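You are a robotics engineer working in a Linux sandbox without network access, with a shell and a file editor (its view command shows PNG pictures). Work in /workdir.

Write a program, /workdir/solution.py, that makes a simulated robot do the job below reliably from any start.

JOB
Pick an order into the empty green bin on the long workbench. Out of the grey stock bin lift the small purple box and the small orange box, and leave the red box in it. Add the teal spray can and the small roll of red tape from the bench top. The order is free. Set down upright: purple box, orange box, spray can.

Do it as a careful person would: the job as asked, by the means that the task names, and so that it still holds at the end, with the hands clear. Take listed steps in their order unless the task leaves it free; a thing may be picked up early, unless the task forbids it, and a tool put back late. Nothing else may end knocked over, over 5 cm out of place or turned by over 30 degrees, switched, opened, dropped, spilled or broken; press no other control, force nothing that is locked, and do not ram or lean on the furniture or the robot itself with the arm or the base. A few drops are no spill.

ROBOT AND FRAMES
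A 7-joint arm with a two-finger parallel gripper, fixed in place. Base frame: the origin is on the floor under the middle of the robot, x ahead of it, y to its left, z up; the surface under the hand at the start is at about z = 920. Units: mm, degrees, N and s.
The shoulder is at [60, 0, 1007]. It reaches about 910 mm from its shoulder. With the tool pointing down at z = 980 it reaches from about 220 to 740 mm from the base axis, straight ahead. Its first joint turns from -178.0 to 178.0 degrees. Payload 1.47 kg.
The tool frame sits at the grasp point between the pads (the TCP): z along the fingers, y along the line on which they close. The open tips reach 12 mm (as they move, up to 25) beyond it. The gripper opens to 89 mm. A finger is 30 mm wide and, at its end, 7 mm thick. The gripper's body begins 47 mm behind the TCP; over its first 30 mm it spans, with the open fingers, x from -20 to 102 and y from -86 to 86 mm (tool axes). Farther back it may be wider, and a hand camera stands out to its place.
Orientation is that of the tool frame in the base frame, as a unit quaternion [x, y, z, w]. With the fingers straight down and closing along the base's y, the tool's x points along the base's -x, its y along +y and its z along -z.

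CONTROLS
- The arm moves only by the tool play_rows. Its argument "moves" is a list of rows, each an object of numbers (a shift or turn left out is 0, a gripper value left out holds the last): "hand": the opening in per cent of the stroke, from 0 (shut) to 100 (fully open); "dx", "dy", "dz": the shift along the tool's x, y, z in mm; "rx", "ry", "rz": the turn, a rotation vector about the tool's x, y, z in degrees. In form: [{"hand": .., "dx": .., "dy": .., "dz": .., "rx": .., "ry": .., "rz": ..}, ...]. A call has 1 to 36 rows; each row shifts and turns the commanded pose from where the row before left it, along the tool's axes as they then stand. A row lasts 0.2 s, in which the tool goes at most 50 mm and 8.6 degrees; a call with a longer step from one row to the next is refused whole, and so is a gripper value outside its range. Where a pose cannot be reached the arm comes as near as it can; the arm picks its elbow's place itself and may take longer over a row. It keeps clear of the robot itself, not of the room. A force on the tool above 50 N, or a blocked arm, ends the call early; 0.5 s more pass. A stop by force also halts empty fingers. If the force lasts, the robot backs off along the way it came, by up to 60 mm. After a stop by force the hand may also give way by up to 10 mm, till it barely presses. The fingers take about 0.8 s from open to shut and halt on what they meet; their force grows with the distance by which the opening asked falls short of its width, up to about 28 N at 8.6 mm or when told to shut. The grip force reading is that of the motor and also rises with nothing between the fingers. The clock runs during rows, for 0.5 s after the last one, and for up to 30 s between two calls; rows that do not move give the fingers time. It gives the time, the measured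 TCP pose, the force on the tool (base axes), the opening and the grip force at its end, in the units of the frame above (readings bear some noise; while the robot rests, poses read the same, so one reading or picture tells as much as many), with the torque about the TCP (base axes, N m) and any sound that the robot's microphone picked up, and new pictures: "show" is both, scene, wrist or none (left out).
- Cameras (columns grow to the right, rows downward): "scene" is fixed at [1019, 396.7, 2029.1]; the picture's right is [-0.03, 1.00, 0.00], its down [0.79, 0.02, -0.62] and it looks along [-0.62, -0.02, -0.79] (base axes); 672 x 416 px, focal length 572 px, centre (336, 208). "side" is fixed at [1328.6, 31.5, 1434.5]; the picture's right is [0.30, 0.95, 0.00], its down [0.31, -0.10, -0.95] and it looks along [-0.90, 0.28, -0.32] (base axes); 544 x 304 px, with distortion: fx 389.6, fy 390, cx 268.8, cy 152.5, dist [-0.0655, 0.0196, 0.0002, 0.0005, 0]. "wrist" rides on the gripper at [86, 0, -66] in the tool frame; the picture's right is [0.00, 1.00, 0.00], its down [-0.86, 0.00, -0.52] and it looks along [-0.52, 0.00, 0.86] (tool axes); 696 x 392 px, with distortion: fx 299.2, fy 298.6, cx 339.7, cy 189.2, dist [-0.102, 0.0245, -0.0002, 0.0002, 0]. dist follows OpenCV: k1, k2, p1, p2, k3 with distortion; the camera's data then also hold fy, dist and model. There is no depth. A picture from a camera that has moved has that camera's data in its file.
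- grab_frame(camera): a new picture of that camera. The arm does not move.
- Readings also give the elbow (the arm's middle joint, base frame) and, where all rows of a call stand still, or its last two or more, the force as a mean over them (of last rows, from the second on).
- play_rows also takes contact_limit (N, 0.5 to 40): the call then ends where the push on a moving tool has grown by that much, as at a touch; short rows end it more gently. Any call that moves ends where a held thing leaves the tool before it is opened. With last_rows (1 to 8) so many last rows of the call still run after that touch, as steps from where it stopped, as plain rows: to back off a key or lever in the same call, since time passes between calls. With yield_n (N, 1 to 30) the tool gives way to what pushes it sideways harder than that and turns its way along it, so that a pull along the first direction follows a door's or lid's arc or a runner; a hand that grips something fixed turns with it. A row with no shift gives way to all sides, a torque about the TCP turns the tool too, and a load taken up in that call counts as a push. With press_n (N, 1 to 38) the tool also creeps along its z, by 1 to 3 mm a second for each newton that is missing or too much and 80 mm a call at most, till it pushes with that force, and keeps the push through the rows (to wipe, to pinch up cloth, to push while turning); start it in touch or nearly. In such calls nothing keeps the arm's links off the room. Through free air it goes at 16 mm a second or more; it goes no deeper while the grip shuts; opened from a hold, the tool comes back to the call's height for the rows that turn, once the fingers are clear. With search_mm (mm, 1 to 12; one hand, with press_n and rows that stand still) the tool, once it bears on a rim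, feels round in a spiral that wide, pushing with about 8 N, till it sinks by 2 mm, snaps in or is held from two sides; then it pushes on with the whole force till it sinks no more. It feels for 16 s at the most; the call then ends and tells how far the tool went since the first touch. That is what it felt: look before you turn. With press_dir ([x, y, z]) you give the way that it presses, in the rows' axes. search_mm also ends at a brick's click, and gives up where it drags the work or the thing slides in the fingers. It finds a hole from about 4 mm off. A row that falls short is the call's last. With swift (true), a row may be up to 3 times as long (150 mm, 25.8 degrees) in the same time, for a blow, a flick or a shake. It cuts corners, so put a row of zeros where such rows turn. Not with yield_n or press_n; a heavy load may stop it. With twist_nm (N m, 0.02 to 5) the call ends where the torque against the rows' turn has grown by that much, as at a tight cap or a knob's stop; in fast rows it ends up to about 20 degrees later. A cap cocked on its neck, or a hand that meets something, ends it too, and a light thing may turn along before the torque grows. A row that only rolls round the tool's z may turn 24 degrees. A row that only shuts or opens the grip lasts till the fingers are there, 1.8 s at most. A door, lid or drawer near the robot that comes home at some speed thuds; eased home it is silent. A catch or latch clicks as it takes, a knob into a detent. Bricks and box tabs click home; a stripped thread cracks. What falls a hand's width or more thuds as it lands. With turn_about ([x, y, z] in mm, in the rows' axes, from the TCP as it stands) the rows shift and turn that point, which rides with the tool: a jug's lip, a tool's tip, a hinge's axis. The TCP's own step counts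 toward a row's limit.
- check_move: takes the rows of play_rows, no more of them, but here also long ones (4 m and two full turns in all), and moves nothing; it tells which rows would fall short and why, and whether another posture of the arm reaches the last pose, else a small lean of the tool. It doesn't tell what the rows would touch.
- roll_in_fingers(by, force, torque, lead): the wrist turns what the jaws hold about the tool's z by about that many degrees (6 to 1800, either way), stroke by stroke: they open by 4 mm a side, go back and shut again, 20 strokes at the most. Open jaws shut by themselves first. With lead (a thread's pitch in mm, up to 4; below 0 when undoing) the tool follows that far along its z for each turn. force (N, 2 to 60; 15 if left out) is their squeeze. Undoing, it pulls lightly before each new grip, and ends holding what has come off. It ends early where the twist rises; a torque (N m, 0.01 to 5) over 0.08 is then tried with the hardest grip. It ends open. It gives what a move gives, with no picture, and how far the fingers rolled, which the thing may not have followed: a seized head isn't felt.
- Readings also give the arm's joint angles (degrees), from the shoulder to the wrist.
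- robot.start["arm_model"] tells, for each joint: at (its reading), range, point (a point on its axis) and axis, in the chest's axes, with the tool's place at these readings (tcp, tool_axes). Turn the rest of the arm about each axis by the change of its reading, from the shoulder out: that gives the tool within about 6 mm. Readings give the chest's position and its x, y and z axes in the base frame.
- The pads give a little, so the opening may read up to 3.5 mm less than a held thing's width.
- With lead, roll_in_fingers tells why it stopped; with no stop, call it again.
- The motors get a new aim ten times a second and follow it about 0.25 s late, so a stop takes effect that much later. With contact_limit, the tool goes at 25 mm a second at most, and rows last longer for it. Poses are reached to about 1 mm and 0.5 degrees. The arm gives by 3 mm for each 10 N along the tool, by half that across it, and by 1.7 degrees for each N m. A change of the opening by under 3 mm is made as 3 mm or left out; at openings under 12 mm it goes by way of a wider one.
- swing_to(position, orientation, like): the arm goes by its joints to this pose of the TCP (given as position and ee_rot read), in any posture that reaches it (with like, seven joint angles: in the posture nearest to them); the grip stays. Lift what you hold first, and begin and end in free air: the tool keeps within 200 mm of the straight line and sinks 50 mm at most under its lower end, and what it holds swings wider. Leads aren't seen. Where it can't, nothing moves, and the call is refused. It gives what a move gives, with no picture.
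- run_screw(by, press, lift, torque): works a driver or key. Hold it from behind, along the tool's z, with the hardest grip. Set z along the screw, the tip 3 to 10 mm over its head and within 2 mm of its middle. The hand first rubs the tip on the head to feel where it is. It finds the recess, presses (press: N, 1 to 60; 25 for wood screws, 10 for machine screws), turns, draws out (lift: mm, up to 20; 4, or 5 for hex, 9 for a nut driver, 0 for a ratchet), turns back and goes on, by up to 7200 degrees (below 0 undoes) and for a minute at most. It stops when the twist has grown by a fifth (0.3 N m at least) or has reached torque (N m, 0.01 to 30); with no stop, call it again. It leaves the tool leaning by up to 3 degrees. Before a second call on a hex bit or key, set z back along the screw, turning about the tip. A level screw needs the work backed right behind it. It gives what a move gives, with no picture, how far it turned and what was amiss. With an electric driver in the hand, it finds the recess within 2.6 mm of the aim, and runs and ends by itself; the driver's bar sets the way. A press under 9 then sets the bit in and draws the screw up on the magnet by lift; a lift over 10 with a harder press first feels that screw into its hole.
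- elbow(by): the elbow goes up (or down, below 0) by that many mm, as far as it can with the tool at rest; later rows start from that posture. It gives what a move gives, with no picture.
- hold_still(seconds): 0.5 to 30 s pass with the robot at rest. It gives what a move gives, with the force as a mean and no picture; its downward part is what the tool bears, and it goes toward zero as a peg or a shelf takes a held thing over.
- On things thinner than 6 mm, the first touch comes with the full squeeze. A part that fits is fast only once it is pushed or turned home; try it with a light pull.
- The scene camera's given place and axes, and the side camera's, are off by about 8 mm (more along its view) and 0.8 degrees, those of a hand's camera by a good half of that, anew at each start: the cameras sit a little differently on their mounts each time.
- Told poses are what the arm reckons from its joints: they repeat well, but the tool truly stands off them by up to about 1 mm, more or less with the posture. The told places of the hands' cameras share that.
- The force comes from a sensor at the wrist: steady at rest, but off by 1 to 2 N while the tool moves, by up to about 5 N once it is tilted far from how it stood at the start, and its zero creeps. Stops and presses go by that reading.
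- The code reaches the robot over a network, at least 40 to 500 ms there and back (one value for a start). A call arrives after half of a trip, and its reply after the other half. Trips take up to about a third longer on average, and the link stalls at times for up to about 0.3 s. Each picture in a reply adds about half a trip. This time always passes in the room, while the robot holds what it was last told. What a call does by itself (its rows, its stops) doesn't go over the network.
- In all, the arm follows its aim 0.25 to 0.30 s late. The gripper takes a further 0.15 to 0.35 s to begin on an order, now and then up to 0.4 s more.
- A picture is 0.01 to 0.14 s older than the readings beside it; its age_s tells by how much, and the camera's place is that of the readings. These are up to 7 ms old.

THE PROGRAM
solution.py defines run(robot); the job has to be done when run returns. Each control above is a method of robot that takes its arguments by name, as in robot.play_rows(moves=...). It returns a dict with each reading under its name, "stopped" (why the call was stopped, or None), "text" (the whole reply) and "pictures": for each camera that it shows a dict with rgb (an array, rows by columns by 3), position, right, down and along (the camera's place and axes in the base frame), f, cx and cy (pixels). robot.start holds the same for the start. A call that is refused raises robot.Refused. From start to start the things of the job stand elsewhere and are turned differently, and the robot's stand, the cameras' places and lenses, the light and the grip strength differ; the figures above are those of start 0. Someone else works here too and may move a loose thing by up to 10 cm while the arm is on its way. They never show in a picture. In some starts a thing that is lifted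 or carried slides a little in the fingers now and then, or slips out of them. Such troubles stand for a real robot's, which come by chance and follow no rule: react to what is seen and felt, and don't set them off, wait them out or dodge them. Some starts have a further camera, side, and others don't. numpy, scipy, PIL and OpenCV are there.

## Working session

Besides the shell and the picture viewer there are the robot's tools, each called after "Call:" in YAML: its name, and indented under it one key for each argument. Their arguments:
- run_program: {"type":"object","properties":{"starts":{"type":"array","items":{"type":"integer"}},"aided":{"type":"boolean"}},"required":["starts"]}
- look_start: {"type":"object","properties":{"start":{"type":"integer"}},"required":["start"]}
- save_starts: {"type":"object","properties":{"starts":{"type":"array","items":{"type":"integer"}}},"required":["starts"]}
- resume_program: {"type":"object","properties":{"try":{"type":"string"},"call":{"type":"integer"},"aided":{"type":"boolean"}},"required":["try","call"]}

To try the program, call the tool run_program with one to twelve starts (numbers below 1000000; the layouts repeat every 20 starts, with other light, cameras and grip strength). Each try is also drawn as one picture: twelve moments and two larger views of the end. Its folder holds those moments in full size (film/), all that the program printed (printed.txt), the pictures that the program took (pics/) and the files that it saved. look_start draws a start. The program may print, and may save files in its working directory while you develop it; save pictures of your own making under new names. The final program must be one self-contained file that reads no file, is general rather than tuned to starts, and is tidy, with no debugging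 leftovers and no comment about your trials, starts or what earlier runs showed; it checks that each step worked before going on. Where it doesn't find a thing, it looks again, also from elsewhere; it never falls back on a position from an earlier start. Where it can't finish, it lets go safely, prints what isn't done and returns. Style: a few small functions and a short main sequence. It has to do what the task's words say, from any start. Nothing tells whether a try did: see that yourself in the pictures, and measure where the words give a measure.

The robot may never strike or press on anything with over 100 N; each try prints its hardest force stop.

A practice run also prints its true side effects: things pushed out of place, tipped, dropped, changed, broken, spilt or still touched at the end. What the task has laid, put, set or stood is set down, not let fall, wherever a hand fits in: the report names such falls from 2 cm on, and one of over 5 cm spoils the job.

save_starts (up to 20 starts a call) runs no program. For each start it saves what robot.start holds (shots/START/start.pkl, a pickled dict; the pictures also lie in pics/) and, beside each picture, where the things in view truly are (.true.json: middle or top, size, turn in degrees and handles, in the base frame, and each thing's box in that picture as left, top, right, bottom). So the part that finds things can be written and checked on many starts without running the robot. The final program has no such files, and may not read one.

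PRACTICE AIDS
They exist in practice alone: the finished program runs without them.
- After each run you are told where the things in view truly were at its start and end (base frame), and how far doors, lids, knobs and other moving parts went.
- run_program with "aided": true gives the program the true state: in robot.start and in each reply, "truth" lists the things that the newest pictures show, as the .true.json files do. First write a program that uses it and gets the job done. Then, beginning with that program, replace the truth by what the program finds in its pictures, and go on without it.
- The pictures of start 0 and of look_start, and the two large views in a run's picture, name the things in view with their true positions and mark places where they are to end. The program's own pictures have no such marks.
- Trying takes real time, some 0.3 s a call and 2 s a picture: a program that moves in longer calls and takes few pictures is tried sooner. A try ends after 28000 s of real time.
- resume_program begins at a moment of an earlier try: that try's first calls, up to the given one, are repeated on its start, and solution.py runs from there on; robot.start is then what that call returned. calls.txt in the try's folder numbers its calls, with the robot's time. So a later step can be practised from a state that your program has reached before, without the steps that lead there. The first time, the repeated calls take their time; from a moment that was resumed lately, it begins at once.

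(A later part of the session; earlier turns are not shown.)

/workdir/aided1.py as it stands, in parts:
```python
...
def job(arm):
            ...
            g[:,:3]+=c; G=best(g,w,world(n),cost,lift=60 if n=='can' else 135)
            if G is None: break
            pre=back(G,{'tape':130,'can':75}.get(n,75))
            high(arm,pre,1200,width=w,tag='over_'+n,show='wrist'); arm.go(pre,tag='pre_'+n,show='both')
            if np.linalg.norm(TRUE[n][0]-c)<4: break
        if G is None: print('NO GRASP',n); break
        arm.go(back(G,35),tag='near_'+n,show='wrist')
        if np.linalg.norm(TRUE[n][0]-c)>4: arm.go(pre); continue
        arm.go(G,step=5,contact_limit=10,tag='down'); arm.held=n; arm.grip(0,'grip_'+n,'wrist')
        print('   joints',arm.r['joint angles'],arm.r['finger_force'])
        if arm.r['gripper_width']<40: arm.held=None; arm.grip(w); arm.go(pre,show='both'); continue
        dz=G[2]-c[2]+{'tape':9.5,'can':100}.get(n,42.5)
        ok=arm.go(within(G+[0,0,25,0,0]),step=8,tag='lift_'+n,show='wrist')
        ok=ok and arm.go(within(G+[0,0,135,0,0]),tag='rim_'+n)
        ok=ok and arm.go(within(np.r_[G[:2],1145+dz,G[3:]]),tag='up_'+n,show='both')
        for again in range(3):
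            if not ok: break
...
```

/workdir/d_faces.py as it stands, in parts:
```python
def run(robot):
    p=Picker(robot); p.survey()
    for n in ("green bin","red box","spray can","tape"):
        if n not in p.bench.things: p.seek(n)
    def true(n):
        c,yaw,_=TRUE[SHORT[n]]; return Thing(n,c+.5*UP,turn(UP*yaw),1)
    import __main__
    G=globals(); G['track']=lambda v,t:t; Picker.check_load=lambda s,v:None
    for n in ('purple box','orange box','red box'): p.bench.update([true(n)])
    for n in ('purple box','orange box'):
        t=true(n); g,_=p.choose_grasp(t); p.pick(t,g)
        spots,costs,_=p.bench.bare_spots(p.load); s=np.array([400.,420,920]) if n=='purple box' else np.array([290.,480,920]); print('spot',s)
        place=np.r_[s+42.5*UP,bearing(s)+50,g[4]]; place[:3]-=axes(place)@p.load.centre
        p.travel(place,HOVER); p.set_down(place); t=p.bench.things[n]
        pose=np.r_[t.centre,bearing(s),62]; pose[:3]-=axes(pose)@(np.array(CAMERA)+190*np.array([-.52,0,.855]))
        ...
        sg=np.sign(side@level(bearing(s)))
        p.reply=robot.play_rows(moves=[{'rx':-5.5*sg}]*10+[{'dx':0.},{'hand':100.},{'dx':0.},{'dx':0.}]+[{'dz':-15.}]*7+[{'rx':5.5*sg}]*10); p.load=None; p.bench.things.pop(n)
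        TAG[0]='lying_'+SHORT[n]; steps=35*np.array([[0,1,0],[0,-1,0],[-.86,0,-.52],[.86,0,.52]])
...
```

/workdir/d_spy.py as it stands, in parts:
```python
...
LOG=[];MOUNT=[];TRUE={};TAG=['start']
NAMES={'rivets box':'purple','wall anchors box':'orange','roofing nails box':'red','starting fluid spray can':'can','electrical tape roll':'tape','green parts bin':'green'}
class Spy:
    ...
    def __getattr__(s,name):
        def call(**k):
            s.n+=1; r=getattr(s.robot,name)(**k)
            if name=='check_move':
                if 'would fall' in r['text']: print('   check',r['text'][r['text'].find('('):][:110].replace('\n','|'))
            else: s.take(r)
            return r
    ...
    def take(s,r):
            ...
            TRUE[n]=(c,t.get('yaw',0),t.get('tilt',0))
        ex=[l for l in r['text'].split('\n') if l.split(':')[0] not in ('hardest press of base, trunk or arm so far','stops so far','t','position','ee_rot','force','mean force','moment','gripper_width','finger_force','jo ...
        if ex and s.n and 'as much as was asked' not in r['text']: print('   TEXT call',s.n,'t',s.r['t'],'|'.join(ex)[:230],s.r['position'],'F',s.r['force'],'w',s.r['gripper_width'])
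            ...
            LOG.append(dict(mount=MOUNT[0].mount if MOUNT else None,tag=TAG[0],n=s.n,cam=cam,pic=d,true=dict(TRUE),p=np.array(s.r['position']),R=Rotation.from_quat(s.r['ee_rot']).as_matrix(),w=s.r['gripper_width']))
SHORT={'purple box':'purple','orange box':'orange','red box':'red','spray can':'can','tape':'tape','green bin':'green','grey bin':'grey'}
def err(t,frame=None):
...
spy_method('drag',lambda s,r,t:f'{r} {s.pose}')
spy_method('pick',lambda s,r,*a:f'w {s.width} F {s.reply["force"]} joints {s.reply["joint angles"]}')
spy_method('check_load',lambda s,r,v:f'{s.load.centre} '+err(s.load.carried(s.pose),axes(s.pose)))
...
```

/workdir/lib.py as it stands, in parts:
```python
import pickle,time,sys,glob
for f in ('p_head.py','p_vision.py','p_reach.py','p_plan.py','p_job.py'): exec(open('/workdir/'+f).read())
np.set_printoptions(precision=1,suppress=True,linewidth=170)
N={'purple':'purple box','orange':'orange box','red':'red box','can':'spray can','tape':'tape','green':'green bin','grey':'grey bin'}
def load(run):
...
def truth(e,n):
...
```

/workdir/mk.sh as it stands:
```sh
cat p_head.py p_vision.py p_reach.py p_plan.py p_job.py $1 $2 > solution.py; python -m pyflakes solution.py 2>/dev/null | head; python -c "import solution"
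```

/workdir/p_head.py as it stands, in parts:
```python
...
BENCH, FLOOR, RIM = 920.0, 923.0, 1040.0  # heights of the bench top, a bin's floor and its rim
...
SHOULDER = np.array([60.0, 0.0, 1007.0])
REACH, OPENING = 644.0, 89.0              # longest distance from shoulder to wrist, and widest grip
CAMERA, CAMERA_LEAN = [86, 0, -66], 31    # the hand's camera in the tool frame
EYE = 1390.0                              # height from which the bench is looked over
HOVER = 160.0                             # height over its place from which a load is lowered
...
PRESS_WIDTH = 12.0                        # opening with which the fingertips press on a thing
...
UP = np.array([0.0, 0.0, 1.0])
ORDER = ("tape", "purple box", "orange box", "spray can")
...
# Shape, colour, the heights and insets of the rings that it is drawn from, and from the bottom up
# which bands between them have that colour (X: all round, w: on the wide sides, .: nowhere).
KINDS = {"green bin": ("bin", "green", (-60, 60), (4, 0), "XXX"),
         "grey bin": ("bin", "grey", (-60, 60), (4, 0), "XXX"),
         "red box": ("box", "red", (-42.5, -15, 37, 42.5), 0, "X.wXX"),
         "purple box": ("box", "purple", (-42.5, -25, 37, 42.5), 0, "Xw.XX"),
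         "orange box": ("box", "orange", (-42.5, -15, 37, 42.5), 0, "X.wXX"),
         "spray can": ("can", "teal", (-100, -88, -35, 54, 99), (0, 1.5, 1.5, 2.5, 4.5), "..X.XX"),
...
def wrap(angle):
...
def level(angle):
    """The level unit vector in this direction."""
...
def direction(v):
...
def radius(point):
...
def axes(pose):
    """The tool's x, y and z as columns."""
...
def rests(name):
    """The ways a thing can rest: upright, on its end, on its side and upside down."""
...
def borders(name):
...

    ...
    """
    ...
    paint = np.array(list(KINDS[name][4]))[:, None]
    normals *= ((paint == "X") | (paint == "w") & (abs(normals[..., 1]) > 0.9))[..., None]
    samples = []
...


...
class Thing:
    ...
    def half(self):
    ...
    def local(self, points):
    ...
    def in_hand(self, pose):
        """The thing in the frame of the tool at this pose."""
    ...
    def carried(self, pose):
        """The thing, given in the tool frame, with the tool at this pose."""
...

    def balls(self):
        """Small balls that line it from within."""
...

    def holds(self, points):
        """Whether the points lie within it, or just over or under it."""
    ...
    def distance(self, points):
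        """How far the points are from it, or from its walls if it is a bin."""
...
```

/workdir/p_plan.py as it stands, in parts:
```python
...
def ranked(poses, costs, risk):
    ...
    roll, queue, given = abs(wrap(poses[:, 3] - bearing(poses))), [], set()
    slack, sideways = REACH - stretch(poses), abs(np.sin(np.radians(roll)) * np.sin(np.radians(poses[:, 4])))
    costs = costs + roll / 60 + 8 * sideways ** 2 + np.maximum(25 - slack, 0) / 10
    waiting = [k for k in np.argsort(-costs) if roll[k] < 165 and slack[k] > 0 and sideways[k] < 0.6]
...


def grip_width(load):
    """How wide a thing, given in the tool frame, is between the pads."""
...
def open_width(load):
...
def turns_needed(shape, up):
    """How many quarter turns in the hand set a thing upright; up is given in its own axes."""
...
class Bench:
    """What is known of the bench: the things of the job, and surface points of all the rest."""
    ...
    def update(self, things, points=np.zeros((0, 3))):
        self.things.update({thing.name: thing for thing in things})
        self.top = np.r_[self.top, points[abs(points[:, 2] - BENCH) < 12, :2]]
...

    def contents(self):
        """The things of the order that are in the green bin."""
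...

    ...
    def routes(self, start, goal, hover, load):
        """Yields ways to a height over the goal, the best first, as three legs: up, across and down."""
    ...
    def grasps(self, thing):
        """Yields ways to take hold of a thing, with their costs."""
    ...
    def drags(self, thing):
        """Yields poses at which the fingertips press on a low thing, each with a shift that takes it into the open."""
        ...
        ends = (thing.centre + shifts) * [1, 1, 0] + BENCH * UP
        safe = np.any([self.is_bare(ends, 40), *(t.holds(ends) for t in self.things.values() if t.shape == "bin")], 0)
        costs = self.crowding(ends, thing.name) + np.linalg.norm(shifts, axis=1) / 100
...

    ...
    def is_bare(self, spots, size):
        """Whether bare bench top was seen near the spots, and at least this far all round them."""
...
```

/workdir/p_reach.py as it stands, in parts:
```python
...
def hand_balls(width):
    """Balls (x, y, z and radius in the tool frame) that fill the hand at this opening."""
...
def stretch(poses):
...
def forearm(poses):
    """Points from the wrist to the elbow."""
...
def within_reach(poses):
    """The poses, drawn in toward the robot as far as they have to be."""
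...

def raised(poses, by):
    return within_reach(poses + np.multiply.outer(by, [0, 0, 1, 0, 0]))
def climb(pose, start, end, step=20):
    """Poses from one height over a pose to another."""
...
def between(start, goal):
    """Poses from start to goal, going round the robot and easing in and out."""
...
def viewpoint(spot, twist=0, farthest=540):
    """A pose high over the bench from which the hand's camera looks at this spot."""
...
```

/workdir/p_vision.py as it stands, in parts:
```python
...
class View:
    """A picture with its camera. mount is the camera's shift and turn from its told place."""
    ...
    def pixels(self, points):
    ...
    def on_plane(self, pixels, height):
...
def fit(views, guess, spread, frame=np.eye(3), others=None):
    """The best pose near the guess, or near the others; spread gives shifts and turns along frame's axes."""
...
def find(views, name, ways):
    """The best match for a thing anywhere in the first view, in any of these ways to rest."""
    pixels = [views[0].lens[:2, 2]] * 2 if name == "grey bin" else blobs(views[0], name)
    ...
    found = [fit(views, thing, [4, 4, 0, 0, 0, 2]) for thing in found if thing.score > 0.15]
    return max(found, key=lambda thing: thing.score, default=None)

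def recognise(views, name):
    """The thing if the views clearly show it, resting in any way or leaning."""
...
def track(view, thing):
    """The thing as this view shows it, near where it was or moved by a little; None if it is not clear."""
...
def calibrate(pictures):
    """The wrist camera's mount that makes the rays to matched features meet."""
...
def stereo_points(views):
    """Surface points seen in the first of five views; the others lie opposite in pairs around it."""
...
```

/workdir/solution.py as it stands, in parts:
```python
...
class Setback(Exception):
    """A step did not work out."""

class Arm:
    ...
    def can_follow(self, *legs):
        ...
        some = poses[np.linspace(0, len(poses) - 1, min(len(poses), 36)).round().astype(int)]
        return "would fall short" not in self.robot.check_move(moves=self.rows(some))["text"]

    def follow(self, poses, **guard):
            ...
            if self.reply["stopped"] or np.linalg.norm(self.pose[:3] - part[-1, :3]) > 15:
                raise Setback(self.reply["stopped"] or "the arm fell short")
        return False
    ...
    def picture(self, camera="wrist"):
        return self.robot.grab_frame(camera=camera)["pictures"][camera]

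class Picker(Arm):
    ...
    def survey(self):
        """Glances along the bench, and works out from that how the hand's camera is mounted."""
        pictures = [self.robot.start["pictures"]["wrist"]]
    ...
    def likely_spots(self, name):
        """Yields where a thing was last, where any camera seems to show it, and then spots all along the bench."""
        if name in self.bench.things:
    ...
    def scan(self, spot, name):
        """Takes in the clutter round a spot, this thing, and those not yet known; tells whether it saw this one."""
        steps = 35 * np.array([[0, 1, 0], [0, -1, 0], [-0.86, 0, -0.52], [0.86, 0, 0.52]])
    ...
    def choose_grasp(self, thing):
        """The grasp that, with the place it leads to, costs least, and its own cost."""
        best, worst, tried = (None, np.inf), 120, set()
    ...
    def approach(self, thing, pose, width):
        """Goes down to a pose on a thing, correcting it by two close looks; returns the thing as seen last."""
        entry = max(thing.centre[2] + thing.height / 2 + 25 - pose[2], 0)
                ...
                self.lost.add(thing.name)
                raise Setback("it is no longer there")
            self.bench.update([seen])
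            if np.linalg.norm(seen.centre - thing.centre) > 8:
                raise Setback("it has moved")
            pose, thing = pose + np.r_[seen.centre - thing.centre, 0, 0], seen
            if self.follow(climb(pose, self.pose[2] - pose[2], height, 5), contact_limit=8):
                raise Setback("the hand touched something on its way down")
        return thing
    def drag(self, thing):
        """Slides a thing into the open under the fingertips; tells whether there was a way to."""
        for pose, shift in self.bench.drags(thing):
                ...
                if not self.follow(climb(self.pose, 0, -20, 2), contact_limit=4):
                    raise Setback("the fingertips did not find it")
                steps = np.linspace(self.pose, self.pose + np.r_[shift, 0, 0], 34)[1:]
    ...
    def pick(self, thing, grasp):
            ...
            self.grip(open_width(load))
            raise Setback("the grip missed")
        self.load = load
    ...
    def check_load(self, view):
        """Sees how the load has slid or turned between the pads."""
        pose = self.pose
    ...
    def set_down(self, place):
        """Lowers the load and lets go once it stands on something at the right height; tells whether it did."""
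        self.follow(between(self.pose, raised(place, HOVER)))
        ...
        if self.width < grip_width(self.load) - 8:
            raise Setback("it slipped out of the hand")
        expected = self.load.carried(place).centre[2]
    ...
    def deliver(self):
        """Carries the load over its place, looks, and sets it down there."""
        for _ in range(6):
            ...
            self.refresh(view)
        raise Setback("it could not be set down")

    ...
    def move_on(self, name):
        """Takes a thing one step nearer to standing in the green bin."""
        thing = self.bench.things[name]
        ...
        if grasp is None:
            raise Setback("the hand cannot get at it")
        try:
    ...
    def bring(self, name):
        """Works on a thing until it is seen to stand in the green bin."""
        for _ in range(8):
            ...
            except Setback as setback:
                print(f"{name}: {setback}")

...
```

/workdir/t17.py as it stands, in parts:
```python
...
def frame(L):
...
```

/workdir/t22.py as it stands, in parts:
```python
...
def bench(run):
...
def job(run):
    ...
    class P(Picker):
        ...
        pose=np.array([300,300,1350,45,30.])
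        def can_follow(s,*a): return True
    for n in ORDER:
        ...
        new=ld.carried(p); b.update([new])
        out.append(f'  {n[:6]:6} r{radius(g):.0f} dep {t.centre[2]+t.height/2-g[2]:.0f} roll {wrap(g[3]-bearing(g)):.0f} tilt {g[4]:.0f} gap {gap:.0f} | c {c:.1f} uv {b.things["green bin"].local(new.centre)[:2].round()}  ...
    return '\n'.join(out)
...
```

View /workdir/v/s.png

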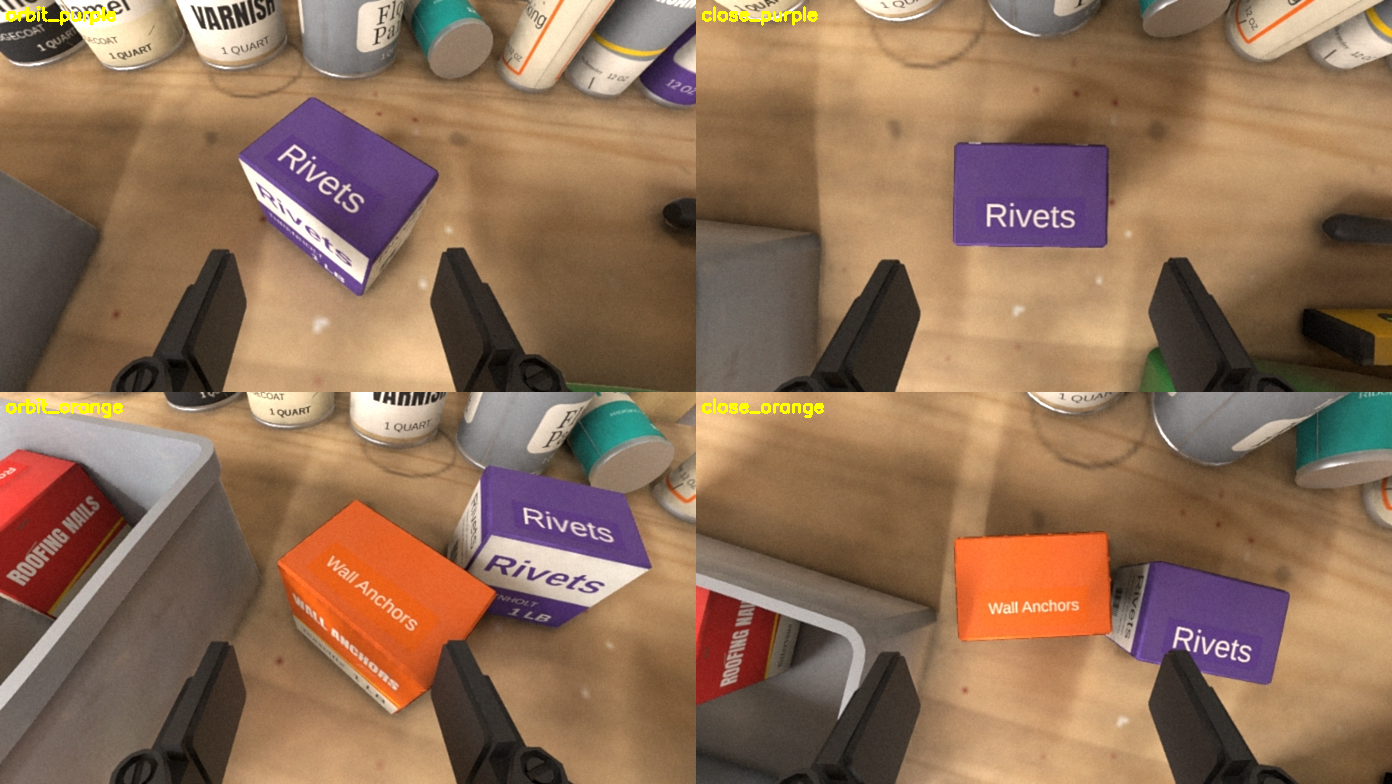

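```bash
cd /workdir && export OMP_NUM_THREADS=1 && cat > t27.py <<'E'
from lib import *
rows=[]
def faces(run,tag,n,which=-1):
    L=load(run); e=[e for e in L if e['tag'].startswith(tag) and e['cam']=='wrist'][which]; v=View(e['pic'],e['mount']); t=truth(e,n); out=[]
    eye=t.local(v.position)
    for ax in (1,0):
        s=np.sign(eye[ax]); u,z=np.meshgrid(np.arange(-50,50,.5),np.arange(50,-50,-.5)); P=np.zeros(u.shape+(3,)); P[...,ax]=s*t.half[ax]; P[...,1-ax]=u; P[...,2]=z
        px=v.pixels(P@t.axes.T+t.centre).astype(np.float32); im=cv2.remap(v.rgb,px[...,0],px[...,1],1)[:,:,::-1].copy()
        for zz in range(-40,41,10): cv2.line(im,(0,int((50-zz)*2)),(6 if zz else 14,int((50-zz)*2)),(0,255,255),1)
        out.append(im)
    return np.hstack(out)
L=load('015_start7'); print(sorted({e['tag'] for e in L}))
ims=[faces('018_start22','orbit_purple','purple'),faces('018_start22','orbit_orange','orange'),faces('018_start22','orbit_orange','purple'),faces('018_start22','orbit_orange','red'),faces('015_start7','orbit_purple1','purple'),faces('015_start7','orbit_purple0','purple')]
cv2.imwrite('v/s.png',np.vstack([np.hstack(ims[:3]),np.hstack(ims[3:])]))
E
python t27.py
```

```text
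['approach_orange', 'approach_purple', 'close_purple', 'lying_purple', 'orbit_purple0', 'orbit_purple1', 'orbit_purple3', 'scan_can', 'scan_green', 'scan_red', 'scan_tape', 'start', 'survey_']
```

View /workdir/v/s.png

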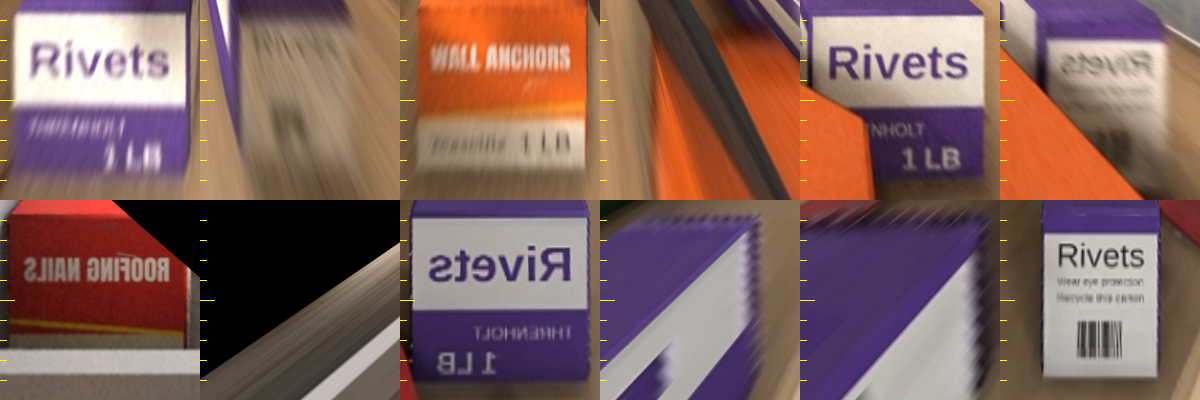

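```bash
cd /workdir && export OMP_NUM_THREADS=1 && python - <<'E'
s=open('p_head.py').read()
s=s.replace('(X: all round, w: on the wide sides, .: nowhere)','(X: all round, w: wide sides, e: ends, .: nowhere)')
s=s.replace('"red", (-42.5, -15, 37, 42.5), 0, "X.wXX"','"red", (-42.5, -10, 32.5, 42.5), 0, "X.wXX"').replace('"orange", (-42.5, -15, 37, 42.5)','"orange", (-42.5, -10, 32.5, 42.5)').replace('(-42.5, -25, 37, 42.5), 0, "Xw.XX"','(-42.5, -5, 32.5, 42.5), 0, "Xw.eX"')
s=s.replace('''((paint == "X") | (paint == "w") & (abs(normals[..., 1]) > 0.9))[..., None]''','''((paint == "X") | (paint == np.where(abs(normals[..., 1]) > 0.9, "w", "e")))[..., None]''')
open('p_head.py','w').write(s)
E
cat > t28.py <<'E'
from lib import *
for run in ('014_start0','015_start7','017_start22','018_start22'):
    L=load(run)
    for e in L:
        k=e['tag'].split('_')
        if e['cam']=='wrist' and k[0] in('approach','review','close','orbit') and k[1][:6] in('purple','orange') and not e['true'][k[1][:6]][2]:
            n=k[1][:6]; v=View(e['pic'],e['mount']); t=truth(e,n); f=fit([v],t,[4,4,0,0,0,2]); 
            up=fit([v],replace(t,axes=t.axes@rests(N[n])[3]),[4,4,0,0,0,2])
            print(run,e['tag'],e['n'],'dz %.0f w %.0f'%(e['p'][2]-t.centre[2]-42.5,e['w']),'s %.2f'%f.score,f.centre-t.centre,'upside %.2f'%up.score)
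E
python t28.py
```

```text
014_start0 review_purple 114 dz 278 w 74 s 0.78 [-0.2  1.9  0. ] upside 0.78
014_start0 approach_purple 122 dz 82 w 74 s 0.55 [4.  4.7 0. ] upside 0.48
014_start0 approach_purple 124 dz 27 w 74 s 0.45 [-1.3 -0.9  0. ] upside 0.32
014_start0 approach_purple 128 dz -11 w 60 s 0.41 [-3.1 -1.1  0. ] upside 0.43
014_start0 review_purple 145 dz 279 w 74 s 0.82 [-0.5  1.2  0. ] upside 0.82
014_start0 approach_purple 153 dz 86 w 74 s 0.79 [0.8 2.3 0. ] upside 0.79
014_start0 approach_purple 155 dz 31 w 74 s 0.73 [0.6 2.  0. ] upside 0.38
014_start0 approach_purple 159 dz -34 w 60 s 0.42 [1.8 2.4 0. ] upside 0.00
014_start0 approach_purple 228 dz 84 w 74 s 0.79 [1.1 3.  0. ] upside 0.79
014_start0 approach_purple 230 dz 30 w 74 s 0.71 [0.5 2.2 0. ] upside 0.37
014_start0 approach_purple 234 dz -35 w 61 s 0.41 [1.7 3.2 0. ] upside 0.00
014_start0 review_purple 281 dz 281 w 74 s 0.79 [-0.5  1.7  0. ] upside 0.80
014_start0 review_orange 286 dz 274 w 74 s 0.63 [-0.1  1.2  0. ] upside 0.56
014_start0 approach_orange 293 dz 82 w 74 s 0.69 [0.9 1.4 0. ] upside 0.69
014_start0 approach_orange 295 dz 28 w 74 s 0.77 [0.5 1.8 0. ] upside 0.77
014_start0 approach_orange 299 dz -5 w 60 s 0.60 [0.7 1.9 0. ] upside 0.60
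014_start0 review_orange 316 dz 282 w 74 s 0.82 [0.9 1.1 0. ] upside 0.82
015_start7 approach_purple 79 dz 85 w 74 s 0.75 [3.  0.6 0. ] upside 0.75
015_start7 approach_purple 81 dz 30 w 74 s 0.67 [ 2.4 -0.1  0. ] upside 0.63
015_start7 approach_purple 85 dz -11 w 60 s 0.49 [1.5 1.3 0. ] upside 0.30
015_start7 orbit_purple0 98 dz 53 w 74 s 0.85 [ 1.8 -0.6  0. ] upside 0.41
015_start7 orbit_purple1 101 dz 53 w 74 s 0.81 [0.1 0.  0. ] upside 0.47
015_start7 orbit_purple3 113 dz 53 w 74 s 0.00 [0. 0. 0.] upside 0.00
015_start7 close_purple 141 dz 76 w 89 s 0.81 [ 0.7 -1.4  0. ] upside 0.81
015_start7 approach_orange 150 dz 85 w 74 s 0.70 [ 1.9 -0.1  0. ] upside 0.70
017_start22 approach_purple 79 dz 85 w 74 s 0.76 [3.  2.8 0. ] upside 0.76
017_start22 approach_purple 81 dz 29 w 74 s 0.66 [2.  1.4 0. ] upside 0.39
017_start22 orbit_purple 103 dz 21 w 74 s 0.75 [1.4 1.5 0. ] upside 0.38
017_start22 approach_purple 111 dz 80 w 74 s 0.73 [0.1 3.8 0. ] upside 0.73
017_start22 approach_purple 113 dz 30 w 74 s 0.57 [1.9 2.4 0. ] upside 0.38
017_start22 approach_purple 117 dz -18 w 60 s 0.48 [-1.5  3.1  0. ] upside 0.24
018_start22 approach_purple 78 dz 84 w 74 s 0.75 [2.5 2.2 0. ] upside 0.75
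018_start22 approach_purple 80 dz 30 w 74 s 0.59 [0.6 0.9 0. ] upside 0.42
018_start22 approach_purple 84 dz -12 w 60 s 0.51 [0.3 3.4 0. ] upside 0.26
018_start22 orbit_purple 97 dz 21 w 74 s 0.67 [0.2 0.4 0. ] upside 0.64
018_start22 approach_purple 103 dz 84 w 74 s 0.74 [-0.1  3.5  0. ] upside 0.74
018_start22 approach_purple 105 dz 30 w 74 s 0.49 [1.1 1.7 0. ] upside 0.44
018_start22 approach_purple 109 dz -18 w 60 s 0.49 [-1.7  2.   0. ] upside 0.24
018_start22 close_purple 132 dz 76 w 88 s 0.63 [0.5 0.9 0. ] upside 0.62
018_start22 approach_orange 139 dz 85 w 74 s 0.66 [2.1 2.4 0. ] upside 0.66
018_start22 approach_orange 141 dz 30 w 74 s 0.69 [0.9 1.1 0. ] upside 0.42
018_start22 approach_orange 145 dz -11 w 60 s 0.47 [0.5 2.5 0. ] upside 0.24
018_start22 orbit_orange 159 dz 15 w 74 s 0.73 [0.6 1.1 0. ] upside 0.44
018_start22 approach_orange 165 dz 84 w 74 s 0.72 [-0.2  2.4  0. ] upside 0.72
018_start22 approach_orange 167 dz 31 w 74 s 0.73 [0.8 0.8 0. ] upside 0.41
018_start22 approach_orange 171 dz 8 w 60 s 0.50 [-1.2  1.2  0. ] upside 0.29
018_start22 close_orange 196 dz 75 w 89 s 0.77 [0.8 0.4 0. ] upside 0.77
```

```bash
cd /workdir && export OMP_NUM_THREADS=1 && cat > t28.py <<'E'
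from lib import *
for run in ('014_start0','015_start7','017_start22','018_start22'):
    L=load(run)
    for e in L:
        k=e['tag'].split('_')
        if e['cam']=='wrist' and k[0] in('approach','deliver') and k[1][:6] in('purple','orange','tape') and not e['true'][k[1][:6]][2]:
            n=k[1][:6]; v=View(e['pic'],e['mount']); t=truth(e,n); held=e['w']<65
            f=fit([v],t,[6,3,8,0,5,2],e['R']) if held else fit([v],t,[4,4,0,0,0,2])
            print(run,e['tag'],e['n'],'HELD' if held else '    ','s %.2f'%f.score,'err tool',(f.centre-t.centre)@e['R'],'y seen %.1f true %.1f'%((f.centre-e['p'])@e['R'][:,1],(t.centre-e['p'])@e['R'][:,1]))
E
python t28.py
```

```text
014_start0 approach_tape 86      s 0.81 err tool [ 1.3 -1.2 -0. ] y seen -1.5 true -0.3
014_start0 approach_tape 88      s 0.82 err tool [ 0.9 -1.2  0. ] y seen 0.2 true 1.3
014_start0 approach_tape 92 HELD s 0.72 err tool [ 0.8 -1.2 -0. ] y seen -0.8 true 0.4
014_start0 deliver_tape 98 HELD s 0.56 err tool [ 0.6 -1.1  1.5] y seen -0.4 true 0.7
014_start0 approach_purple 122      s 0.55 err tool [-6.   0.5  1.1] y seen -0.7 true -1.2
014_start0 approach_purple 124      s 0.45 err tool [ 1.3  0.3 -0.2] y seen -0.3 true -0.6
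014_start0 approach_purple 128 HELD s 0.75 err tool [-7.5  0.2  3.5] y seen 0.1 true -0.2
014_start0 deliver_purple 134 HELD s 0.80 err tool [ 1.4 -0.   1. ] y seen 0.0 true 0.0
014_start0 approach_purple 153      s 0.79 err tool [ 2.3 -0.4 -0.4] y seen 2.8 true 3.3
014_start0 approach_purple 155      s 0.73 err tool [ 2.  -0.5 -0.4] y seen -0.2 true 0.3
014_start0 approach_purple 159 HELD s 0.61 err tool [-2.8 -0.8 -1.4] y seen 0.2 true 1.0
014_start0 approach_purple 228      s 0.78 err tool [ 3.2 -0.7 -0.6] y seen 1.3 true 2.0
014_start0 approach_purple 230      s 0.71 err tool [ 2.2 -0.8 -0.4] y seen 0.9 true 1.7
014_start0 approach_purple 234 HELD s 0.59 err tool [-1.1 -1.6 -0.9] y seen -0.7 true 1.0
014_start0 deliver_purple 270 HELD s 0.09 err tool [ 7.3 10.1 22.4] y seen 9.9 true -0.2
014_start0 approach_orange 293      s 0.69 err tool [ 1.5 -0.5  0.7] y seen 2.5 true 3.0
014_start0 approach_orange 295      s 0.77 err tool [ 1.5 -0.9  0.7] y seen 0.3 true 1.2
014_start0 approach_orange 299 HELD s 0.60 err tool [ 1.8 -1.   0.9] y seen -0.4 true 0.5
015_start7 approach_purple 79      s 0.75 err tool [ 2.6  1.7 -0. ] y seen 1.7 true 0.0
015_start7 approach_purple 81      s 0.67 err tool [ 1.5  1.6 -0. ] y seen 1.5 true -0.1
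015_start7 approach_purple 85 HELD s 0.74 err tool [-0.3  1.6  2.6] y seen 0.7 true -0.9
015_start7 approach_orange 150      s 0.70 err tool [1.1 1.4 0.4] y seen 0.0 true -1.4
017_start22 approach_purple 79      s 0.76 err tool [4.1 0.2 0. ] y seen 0.3 true 0.1
017_start22 approach_purple 81      s 0.66 err tool [2.4 0.4 0. ] y seen -0.0 true -0.4
017_start22 approach_purple 111      s 0.73 err tool [3.6 1.1 0. ] y seen 1.0 true -0.1
017_start22 approach_purple 113      s 0.57 err tool [ 1.7  2.3 -0. ] y seen 2.4 true 0.1
017_start22 approach_purple 117 HELD s 0.65 err tool [1.  1.1 2. ] y seen 1.2 true 0.1
018_start22 approach_purple 78      s 0.75 err tool [ 3.3  0.2 -0. ] y seen 0.1 true -0.1
018_start22 approach_purple 80      s 0.59 err tool [ 1.1 -0.2  0. ] y seen -0.8 true -0.6
018_start22 approach_purple 84 HELD s 0.68 err tool [ 1.1 -0.2  3.5] y seen -0.1 true 0.2
018_start22 approach_purple 103      s 0.74 err tool [ 3.4  0.5 -0. ] y seen 1.3 true 0.8
018_start22 approach_purple 105      s 0.49 err tool [ 1.4  1.5 -0. ] y seen 1.7 true 0.2
018_start22 approach_purple 109 HELD s 0.64 err tool [0.2 0.7 3.1] y seen 0.5 true -0.2
018_start22 approach_orange 139      s 0.68 err tool [ 0.4 -0.3 -0. ] y seen -0.9 true -0.6
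018_start22 approach_orange 141      s 0.69 err tool [ 1.4 -0.1  0. ] y seen -0.2 true -0.1
018_start22 approach_orange 145 HELD s 0.56 err tool [-1.3 -0.1  1.4] y seen 0.1 true 0.2
018_start22 approach_orange 165      s 0.72 err tool [ 2.2  0.9 -0. ] y seen 1.2 true 0.4
018_start22 approach_orange 167      s 0.73 err tool [0.4 1.2 0. ] y seen 1.9 true 0.6
018_start22 approach_orange 171 HELD s 0.73 err tool [-0.7  1.   2.8] y seen 0.9 true -0.1
```

```bash
cd /workdir && export OMP_NUM_THREADS=1 && python - <<'E'
s=open('p_head.py').read()
s=s.replace('''    def balls(self):''','''    def squared(self, k):
        """The thing, turned so that the nearest of its axes lies along axis k of the frame."""
        own = self.axes[:, np.argmax(abs(self.axes[k]))]
        return replace(self, axes=Rotation.align_vectors(np.eye(3)[k] * own[k], own)[0].as_matrix() @ self.axes)

    def balls(self):''')
s=s.replace('''REACH, OPENING = 644.0, 89.0              # longest distance from shoulder to wrist, and widest grip
''','''FOLD, REACH = 230.0, 644.0                # least and greatest distance from the shoulder to the wrist
OPENING = 89.0
''')
open('p_head.py','w').write(s)
s=open('p_reach.py').read()
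s=s.replace('''def raised(poses, by):''','''def apart(a, b):
    """How far two poses differ, in mm or in degrees."""
    return max(np.linalg.norm(a[:3] - b[:3]), *abs(wrap(a[3:] - b[3:])))


def raised(poses, by):''')
open('p_reach.py','w').write(s)
s=open('p_plan.py').read()
s=s.replace('''    slack, sideways = REACH - stretch(poses), abs(np.sin(np.radians(roll)) * np.sin(np.radians(poses[:, 4])))
''','''    slack = np.minimum(REACH - stretch(poses), (stretch(poses) - FOLD) / 2)
    sideways = abs(np.sin(np.radians(roll)) * np.sin(np.radians(poses[:, 4])))
''')
s=s.replace('''{thing.name: thing for thing in things}''','''{thing.name: self.settled(thing) for thing in things}''')
s=s.replace('''    def contents(self):''','''    def in_bin(self, points):
        return np.any([thing.holds(points) for thing in self.things.values() if thing.shape == "bin"], 0)

    def settled(self, thing):
        """The thing resting flat on the bench top or in a bin, if it nearly does."""
        flat = thing.squared(2)
        rise = (FLOOR if self.in_bin(thing.centre) else BENCH) + flat.height / 2 - thing.centre[2]
        nearly = thing.shape != "bin" and abs(thing.axes[2]).max() > 0.985 and abs(rise) < 12
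        return replace(flat, centre=thing.centre + rise * UP) if nearly else thing

    def contents(self):''')
s=s.replace('''np.any([self.is_bare(ends, 40), *(t.holds(ends) for t in self.things.values() if t.shape == "bin")], 0)''','''self.is_bare(ends, 40) | self.in_bin(ends)''')
open('p_plan.py','w').write(s)
s=open('p_vision.py').read()
s=s.replace('''    return max(found, key=lambda thing: thing.score, default=None)''','''    return max(found, key=lambda thing: thing.score + 0.05 * thing.axes[2, 2], default=None)''')
s=s.replace('''in any of these ways to rest."""''','''in any of these ways to rest; upright if in doubt."""''')
open('p_vision.py','w').write(s)
E
cat > p_job.py <<'E'


# ---------------------------------------------------------------- moving and looking

class Setback(Exception):
    """A step did not work out."""


class Arm:
    """The robot's controls, in terms of tool poses."""

    def __init__(self, robot):
        self.robot, self.reply, self.load = robot, robot.start, None

    @property
    def pose(self):
        _, closing, fingers = Rotation.from_quat(self.reply["ee_rot"]).as_matrix().T
        heading = direction(closing) + 90
        return np.r_[self.reply["position"], heading, np.degrees(np.arctan2(fingers @ level(heading), -fingers[2]))]

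    def is_holding(self, load):
        return abs(self.reply["gripper_width"] - grip_width(load)) < 8

    def rows(self, poses):
        places = np.vstack([self.reply["position"], poses[:, :3]])
        turns = Rotation.from_matrix([Rotation.from_quat(self.reply["ee_rot"]).as_matrix(), *axes(poses)])
        back = turns[:-1].inv()
        steps = np.c_[back.apply(np.diff(places, axis=0)), (back * turns[1:]).as_rotvec(degrees=True)]
        return [dict(zip(("dx", "dy", "dz", "rx", "ry", "rz"), map(float, step))) for step in steps]

    def call(self, control, **arguments):
        try:
            return getattr(self.robot, control)(**arguments)
        except self.robot.Refused as refusal:
            raise Setback(str(refusal)) from refusal

    def can_follow(self, *legs):
        poses = np.vstack(legs)
        some = poses[np.linspace(0, len(poses) - 1, min(len(poses), 36)).round().astype(int)]
        return "would fall short" not in self.call("check_move", moves=self.rows(some))["text"]

    def follow(self, poses, **guard):
        """Moves through the poses. With a contact limit it may stop at a touch, and tells whether it did."""
        for part in np.array_split(poses, len(poses) // 35 + 1):
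            self.reply = self.call("play_rows", moves=self.rows(part) + [{"dx": 0.0}], **guard)
            if self.load and self.reply["gripper_width"] < grip_width(self.load) - 8:
                raise Setback("it slipped out of the hand")
            if self.reply["stopped"] and "contact_limit" in guard:
                return True
            if self.reply["stopped"] or apart(self.pose, part[-1]) > 15:
                raise Setback(self.reply["stopped"] or "the arm fell short")
        return False

    def grip(self, width):
        self.reply = self.call("play_rows", moves=[{"hand": min(width / OPENING, 1) * 100.0}, {"dx": 0.0}])

    def picture(self, camera="wrist"):
        return self.call("grab_frame", camera=camera)["pictures"][camera]


class Scout(Arm):
    """The arm, with what it has seen of the bench."""

    def __init__(self, robot):
        super().__init__(robot)
        self.bench, self.mount, self.glances, self.lost = Bench(), np.zeros(6), [], set()

    def view(self):
        return View(self.picture(), self.mount)

    def route(self, goal, hover, *further):
        """The best way to a height over the goal that the arm can follow, and on through further poses."""
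        ways = self.bench.routes(self.pose, goal, hover, self.load)
        return next((legs for legs in ways if self.can_follow(*legs, *further)), None)

    def travel(self, legs):
        if not legs:
            raise Setback("there is no way there")
        for leg in legs:
            if apart(leg[-1], self.pose) > 2:
                self.follow(leg)
            if self.reply["elbow"][2] < forearm(self.pose)[-1, 2] - 35:
                self.reply = self.call("elbow", by=200)

    def look_at(self, spot, twist=0, farthest=540, steps=np.zeros((0, 3))):
        """Views of a spot on the bench from high above, and from these steps aside (in the tool's axes)."""
        twists = np.arange(-60, 91, 30)
        poses = np.array([viewpoint(np.r_[spot[:2], BENCH], t, farthest) for t in twists])
        gaps = self.bench.gaps(poses, hand_balls(OPENING))
        for pose in poses[np.argsort(abs(twists - twist) / 6 - np.minimum(gaps, 40))]:
            stops = within_reach(pose + np.c_[steps @ axes(pose).T, np.zeros((len(steps), 2))])
            if legs := self.route(pose, 0, stops):
                self.travel(legs)
                views = [self.view()]
                for stop in stops:
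                    self.follow(between(self.pose, stop))
                    views.append(self.view())
                return views
        raise Setback("there is no way to a viewpoint")

    def survey(self):
        """Glances along the bench, and works out from that how the hand's camera is mounted."""
        pictures = [self.robot.start["pictures"]["wrist"]]
        for angle, twist in ((85, -30), (45, 0), (0, 60)):
            with suppress(Setback):
                pictures.append(self.look_at(station(angle), twist)[0].picture)
        self.mount = calibrate(pictures)
        self.glances = [View(picture, self.mount) for picture in pictures]

    def likely_spots(self, name):
        """Yields where a thing was last, where any camera seems to show it, and then spots all along the bench."""
        if name in self.bench.things:
            yield self.bench.things[name].centre
        views = self.glances + [View(self.picture(c)) for c in self.robot.start["pictures"] if c != "wrist"]
        found = [find([view], name, rests(name)[:3]) for view in views]
        yield from (t.centre for t in sorted(filter(None, found), key=lambda t: -t.score) if t.score > 0.3)
        yield from map(station, range(-50, 111, 40))

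    def scan(self, spot, name):
        """Takes in the clutter round a spot, this thing, and those not yet known; tells whether it saw this one."""
        steps = 35 * np.array([[0, 1, 0], [0, -1, 0], [-0.86, 0, -0.52], [0.86, 0, 0.52]])
        views = self.look_at(spot, 0, 400 if name == "spray can" else 540, steps)
        found = [recognise(views, other) for other in KINDS if other == name or other not in self.bench.things]
        found = [t for t in found if t and (t.name == name or np.linalg.norm((t.centre - spot)[:2]) < 180)]
        self.bench.update(found, stereo_points(views))
        return any(thing.name == name for thing in found)

    def seek(self, name):
        """Scans one likely spot after the other for a thing; tells whether it found it."""
        tried = []
        for spot in self.likely_spots(name):
            if 200 < radius(spot) < 1000 and all(np.linalg.norm((spot - old)[:2]) > 100 for old in tried):
                tried.append(spot)
                with suppress(Setback):
                    if self.scan(spot, name):
                        self.lost.discard(name)
                        return True
        self.lost.add(name)
        return False

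    def refresh(self, view):
        """Brings up to date what lies near the middle of this view; returns the names of what it shows clearly."""
        middle = view.on_plane(view.lens[:2, 2], BENCH)[0]
        near = [thing for thing in self.bench.things.values() if np.linalg.norm((thing.centre - middle)[:2]) < 200]
        seen = [track(view, thing) for thing in near if not (self.load and thing.name == self.load.name)]
        seen = [thing for thing in seen if thing and thing.score > 0.5]
        self.bench.update(seen)
        return [thing.name for thing in seen]

    def review(self, name):
        """Looks at a thing from above, and seeks it if it is not clearly where it was; tells whether it saw it."""
        known = name in self.bench.things and name not in self.lost
        return known and name in self.refresh(self.look_at(self.bench.things[name].centre)[0]) or self.seek(name)


# ---------------------------------------------------------------- handling

class Picker(Scout):
    """Takes things to the green bin."""

    def __init__(self, robot):
        super().__init__(robot)
        self.placed = set()

    def choose_grasp(self, thing):
        """The grasp that, with the place it leads to, costs least, and its own cost."""
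        best, worst, tried = (None, np.inf), 120, set()
        for cost, grasp in self.bench.grasps(thing):
            load = thing.in_hand(grasp)
            hold = tuple(np.r_[load.centre / 10, load.axes[:, 2] * 20].round())
            if cost > worst - 1:
                break
            if hold not in tried:
                more, _ = next(self.bench.places(load, grasp, worst - cost), (np.inf, None))
                if cost + more < worst:
                    if not self.route(grasp, 100, grasp):
                        continue
                    best, worst = (grasp, cost), cost + more
                tried.add(hold)
        return best

    def approach(self, thing, pose, width):
        """Goes down to a pose on a thing, correcting it by two close looks; returns the thing as seen last."""
        entry = max(thing.centre[2] + thing.height / 2 + 25 - pose[2], 0)
        self.grip(width)
        self.travel(self.route(pose, entry + 60))
        for height in (entry + 5, 0):
            seen = track(self.view(), thing)
            if not seen:
                self.lost.add(thing.name)
                raise Setback("it is no longer there")
            self.bench.update([seen])
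            if seen.distance(thing.balls()[:, :3]).max() > 9:
                raise Setback("it has moved")
            pose, thing = pose + np.r_[seen.centre - thing.centre, 0, 0], seen
            if self.follow(climb(pose, self.pose[2] - pose[2], height, 5), contact_limit=8):
                raise Setback("the hand touched something on its way down")
        return thing

    def drag(self, thing):
        """Slides a thing into the open under the fingertips; tells whether there was a way to."""
        for pose, shift in self.bench.drags(thing):
            if self.route(pose, 100, pose, pose + np.r_[shift, 0, 0]):
                thing = self.approach(thing, raised(pose, 6), PRESS_WIDTH)
                if not self.follow(climb(self.pose, 0, -20, 2), contact_limit=4):
                    raise Setback("the fingertips did not find it")
                steps = np.linspace(self.pose, self.pose + np.r_[shift, 0, 0], 34)[1:]
                self.follow(steps, press_n=12, press_dir=[float(v) for v in -axes(pose)[2]])
                self.bench.update([replace(thing, centre=thing.centre + shift)])
                return True
        return False

    def pick(self, thing, grasp):
        width = open_width(thing.in_hand(grasp))
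        load = self.approach(thing, grasp, width).in_hand(self.pose).squared(1)
        self.grip(0)
        if not self.is_holding(load):
            self.grip(width)
            self.lost.add(thing.name)
            raise Setback("the grip missed")
        self.load = load
        self.placed.discard(thing.name)
        self.follow(climb(self.pose, 0, 25, 8))
        self.check_load(self.view())

    def check_load(self, view):
        """Sees how the load has slid or turned between the pads."""
        pose = self.pose
        seen = fit([view], self.load.carried(pose), [6, 0, 8, 0, 5, 0], axes(pose))
        if seen.score > 0.3:
            self.load = seen.in_hand(pose)

    def set_down(self, place):
        """Lowers the load and lets go once it stands on something at the right height; tells whether it did."""
        self.follow(between(self.pose, raised(place, HOVER)))
        touched = (self.follow(climb(place, HOVER, 20, 5), contact_limit=8)
                   or self.follow(climb(place, 20, -14, 2), contact_limit=5))
        expected = self.load.carried(place).centre[2]
        if abs(self.pose[2] - place[2]) > 8:
            self.check_load(self.view())
        if not touched or abs(self.load.carried(self.pose).centre[2] - expected) > 12:
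            self.follow(climb(place, self.pose[2] - place[2], HOVER))
            return False
        self.placed.add(self.load.name)
        self.release()
        return True

    def release(self):
        load, self.load = self.load, None
        thing = load.carried(self.pose)
        self.bench.update([replace(thing, centre=np.r_[thing.centre[:2], BENCH + thing.height / 2])])
        self.grip(open_width(load))

    def deliver(self):
        """Carries the load over its place, looks, and sets it down there."""
        for _ in range(6):
            for _, place in itertools.islice(self.bench.places(self.load, self.pose), 12):
                if legs := self.route(place, HOVER, place):
                    break
            else:
                break
            if apart(self.pose, raised(place, HOVER)) > 30:
                self.travel(legs)
            elif self.set_down(place):
                return
            view = self.view()
            self.check_load(view)
            self.refresh(view)
        raise Setback("it could not be set down")

    def let_go(self, origin):
        """After a setback: puts the load back where it was taken, unless it has fallen."""
        self.lost.add(self.load.name)
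        if self.is_holding(self.load):
            with suppress(Setback):
                self.travel(self.route(origin, 40))
            with suppress(Setback):
                self.follow(climb(self.pose, 0, BENCH + 25 - self.pose[2], 3), contact_limit=5)
        self.release()

    def move_on(self, thing):
        """Takes a thing one step nearer to standing in the green bin."""
        grasp, cost = self.choose_grasp(thing)
        if cost > 20 and thing.height < 70 and self.drag(thing):
            return
        if grasp is None:
            raise Setback("the hand cannot get at it")
        try:
            self.pick(thing, grasp)
            self.deliver()
        finally:
            if self.load:
                self.let_go(grasp)

    def is_done(self, name):
        return name in self.placed - self.lost and any(
            thing.name == name and not turns_needed(thing.shape, thing.axes[2]) for thing in self.bench.contents())

    def bring(self, name):
        """Works on a thing until it is seen to stand in the green bin."""
        for _ in range(7):
            try:
                if not self.review(name) or self.is_done(name):
                    return
                self.move_on(self.bench.things[name])
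            except Setback as setback:
                print(f"{name}: {setback}")


def station(angle):
    return np.r_[SHOULDER[:2] + 480 * level(angle)[:2], BENCH]


def run(robot):
    picker = Picker(robot)
    picker.survey()
    for name in ("green bin", "red box", *ORDER):
        if name not in picker.bench.things:
            picker.seek(name)
    if "green bin" in picker.bench.things:
        for name in 2 * ORDER:  # the second round checks that it all still holds
            picker.bring(name)
    for name in ORDER:
        if not picker.is_done(name):
            print(f"Not done: the {name} has not been set down in the green bin.")
E
sed -i 's/def can_follow(s,\*a): return True/load=None\n        def can_follow(s,*a): return True/' t22.py; sed -i 's/{s.width}/{s.reply["gripper_width"]}/' d_spy.py
sed -i "s/tilt {p\[4\]:.0f} H/tilt {p[4]:.0f} st {stretch(p):.0f} H/" t22.py
sh mk.sh d_spy.py; python t22.py | grep -v "^  purple\|^  orange\|^  tape" | paste - - | cut -c1-150
```

```text
008_start2	  spray  r842 dep 5 roll 15 tilt 45 gap 1 | c 52.9 uv [138. 297.] roll 5 tilt 45 st 310 H 1098 t 1.0 0.1 0.1
008_start6	  spray  r892 dep 29 roll -12 tilt 75 gap 1 | c 8.7 uv [-48.   0.] roll -149 tilt 75 st 631 H 1170 t 0.5 0.1 0.1
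009_start41	  spray  r679 dep 32 roll 0 tilt 20 gap 7 | c 0.7 uv [-48.   0.] roll 0 tilt 20 st 497 H 1095 t 0.7 0.1 0.0
009_start45	  spray  r583 dep 35 roll 0 tilt 0 gap 7 | c 1.8 uv [-48.  -0.] roll 8 tilt 0 st 496 H 1095 t 0.5 0.1 0.0
009_start49	  spray  r559 dep 35 roll 0 tilt 0 gap 7 | c 0.8 uv [48. -0.] roll 1 tilt 0 st 465 H 1095 t 0.5 0.1 0.0
010_start51	  spray  r635 dep 35 roll 0 tilt 5 gap 7 | c 1.6 uv [-48.  -0.] roll 1 tilt 5 st 459 H 1095 t 0.5 0.1 0.0
010_start52	  spray  r653 dep 35 roll 0 tilt 10 gap 7 | c 1.1 uv [-48.   0.] roll 3 tilt 10 st 482 H 1095 t 0.3 0.1 0.0
010_start53	  spray  r625 dep 35 roll 0 tilt 5 gap 7 | c 2.0 uv [48.  0.] roll 6 tilt 5 st 493 H 1095 t 0.6 0.1 0.0
010_start55	  spray  r805 dep 29 roll 0 tilt 45 gap 5 | c 2.2 uv [48.  0.] roll -7 tilt 45 st 350 H 1095 t 1.9 0.1 0.1
010_start57	  spray  r653 dep 35 roll 0 tilt 10 gap 7 | c 1.3 uv [-48.  -0.] roll -5 tilt 10 st 438 H 1095 t 0.3 0.1 0.0
011_start40	  spray  r694 dep 35 roll 0 tilt 15 gap 7 | c 1.4 uv [-48.   0.] roll -5 tilt 15 st 430 H 1095 t 0.5 0.1 0.0
011_start44	  spray  r626 dep 35 roll 0 tilt 5 gap 7 | c 1.7 uv [48.  0.] roll 15 tilt 5 st 443 H 1095 t 0.4 0.1 0.0
011_start47	  spray  r698 dep 35 roll 0 tilt 15 gap 7 | c 1.2 uv [48. -0.] roll 6 tilt 15 st 457 H 1095 t 0.5 0.1 0.0
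011_start48	  spray  r763 dep 32 roll 0 tilt 35 gap 7 | c 1.4 uv [48. -0.] roll 3 tilt 35 st 493 H 1095 t 1.4 0.1 0.0
011_start50	  spray  r636 dep 35 roll 0 tilt 5 gap 7 | c 1.5 uv [-48.  -0.] roll -1 tilt 5 st 454 H 1095 t 0.4 0.1 0.0
011_start54	  spray  r674 dep 35 roll 0 tilt 15 gap 7 | c 2.0 uv [-48.  -0.] roll -8 tilt 15 st 402 H 1095 t 0.5 0.1 0.0
011_start56	  spray  r588 dep 35 roll 0 tilt 0 gap 7 | c 0.9 uv [-48.   0.] roll -5 tilt 0 st 492 H 1095 t 0.5 0.1 0.0
011_start58	  spray  r711 dep 32 roll 0 tilt 20 gap 7 | c 1.4 uv [-48.  -0.] roll 1 tilt 20 st 410 H 1095 t 0.6 0.1 0.0
011_start59	  spray  r742 dep 29 roll 0 tilt 25 gap 7 | c 1.5 uv [48.  0.] roll 3 tilt 25 st 411 H 1095 t 1.2 0.1 0.0
```

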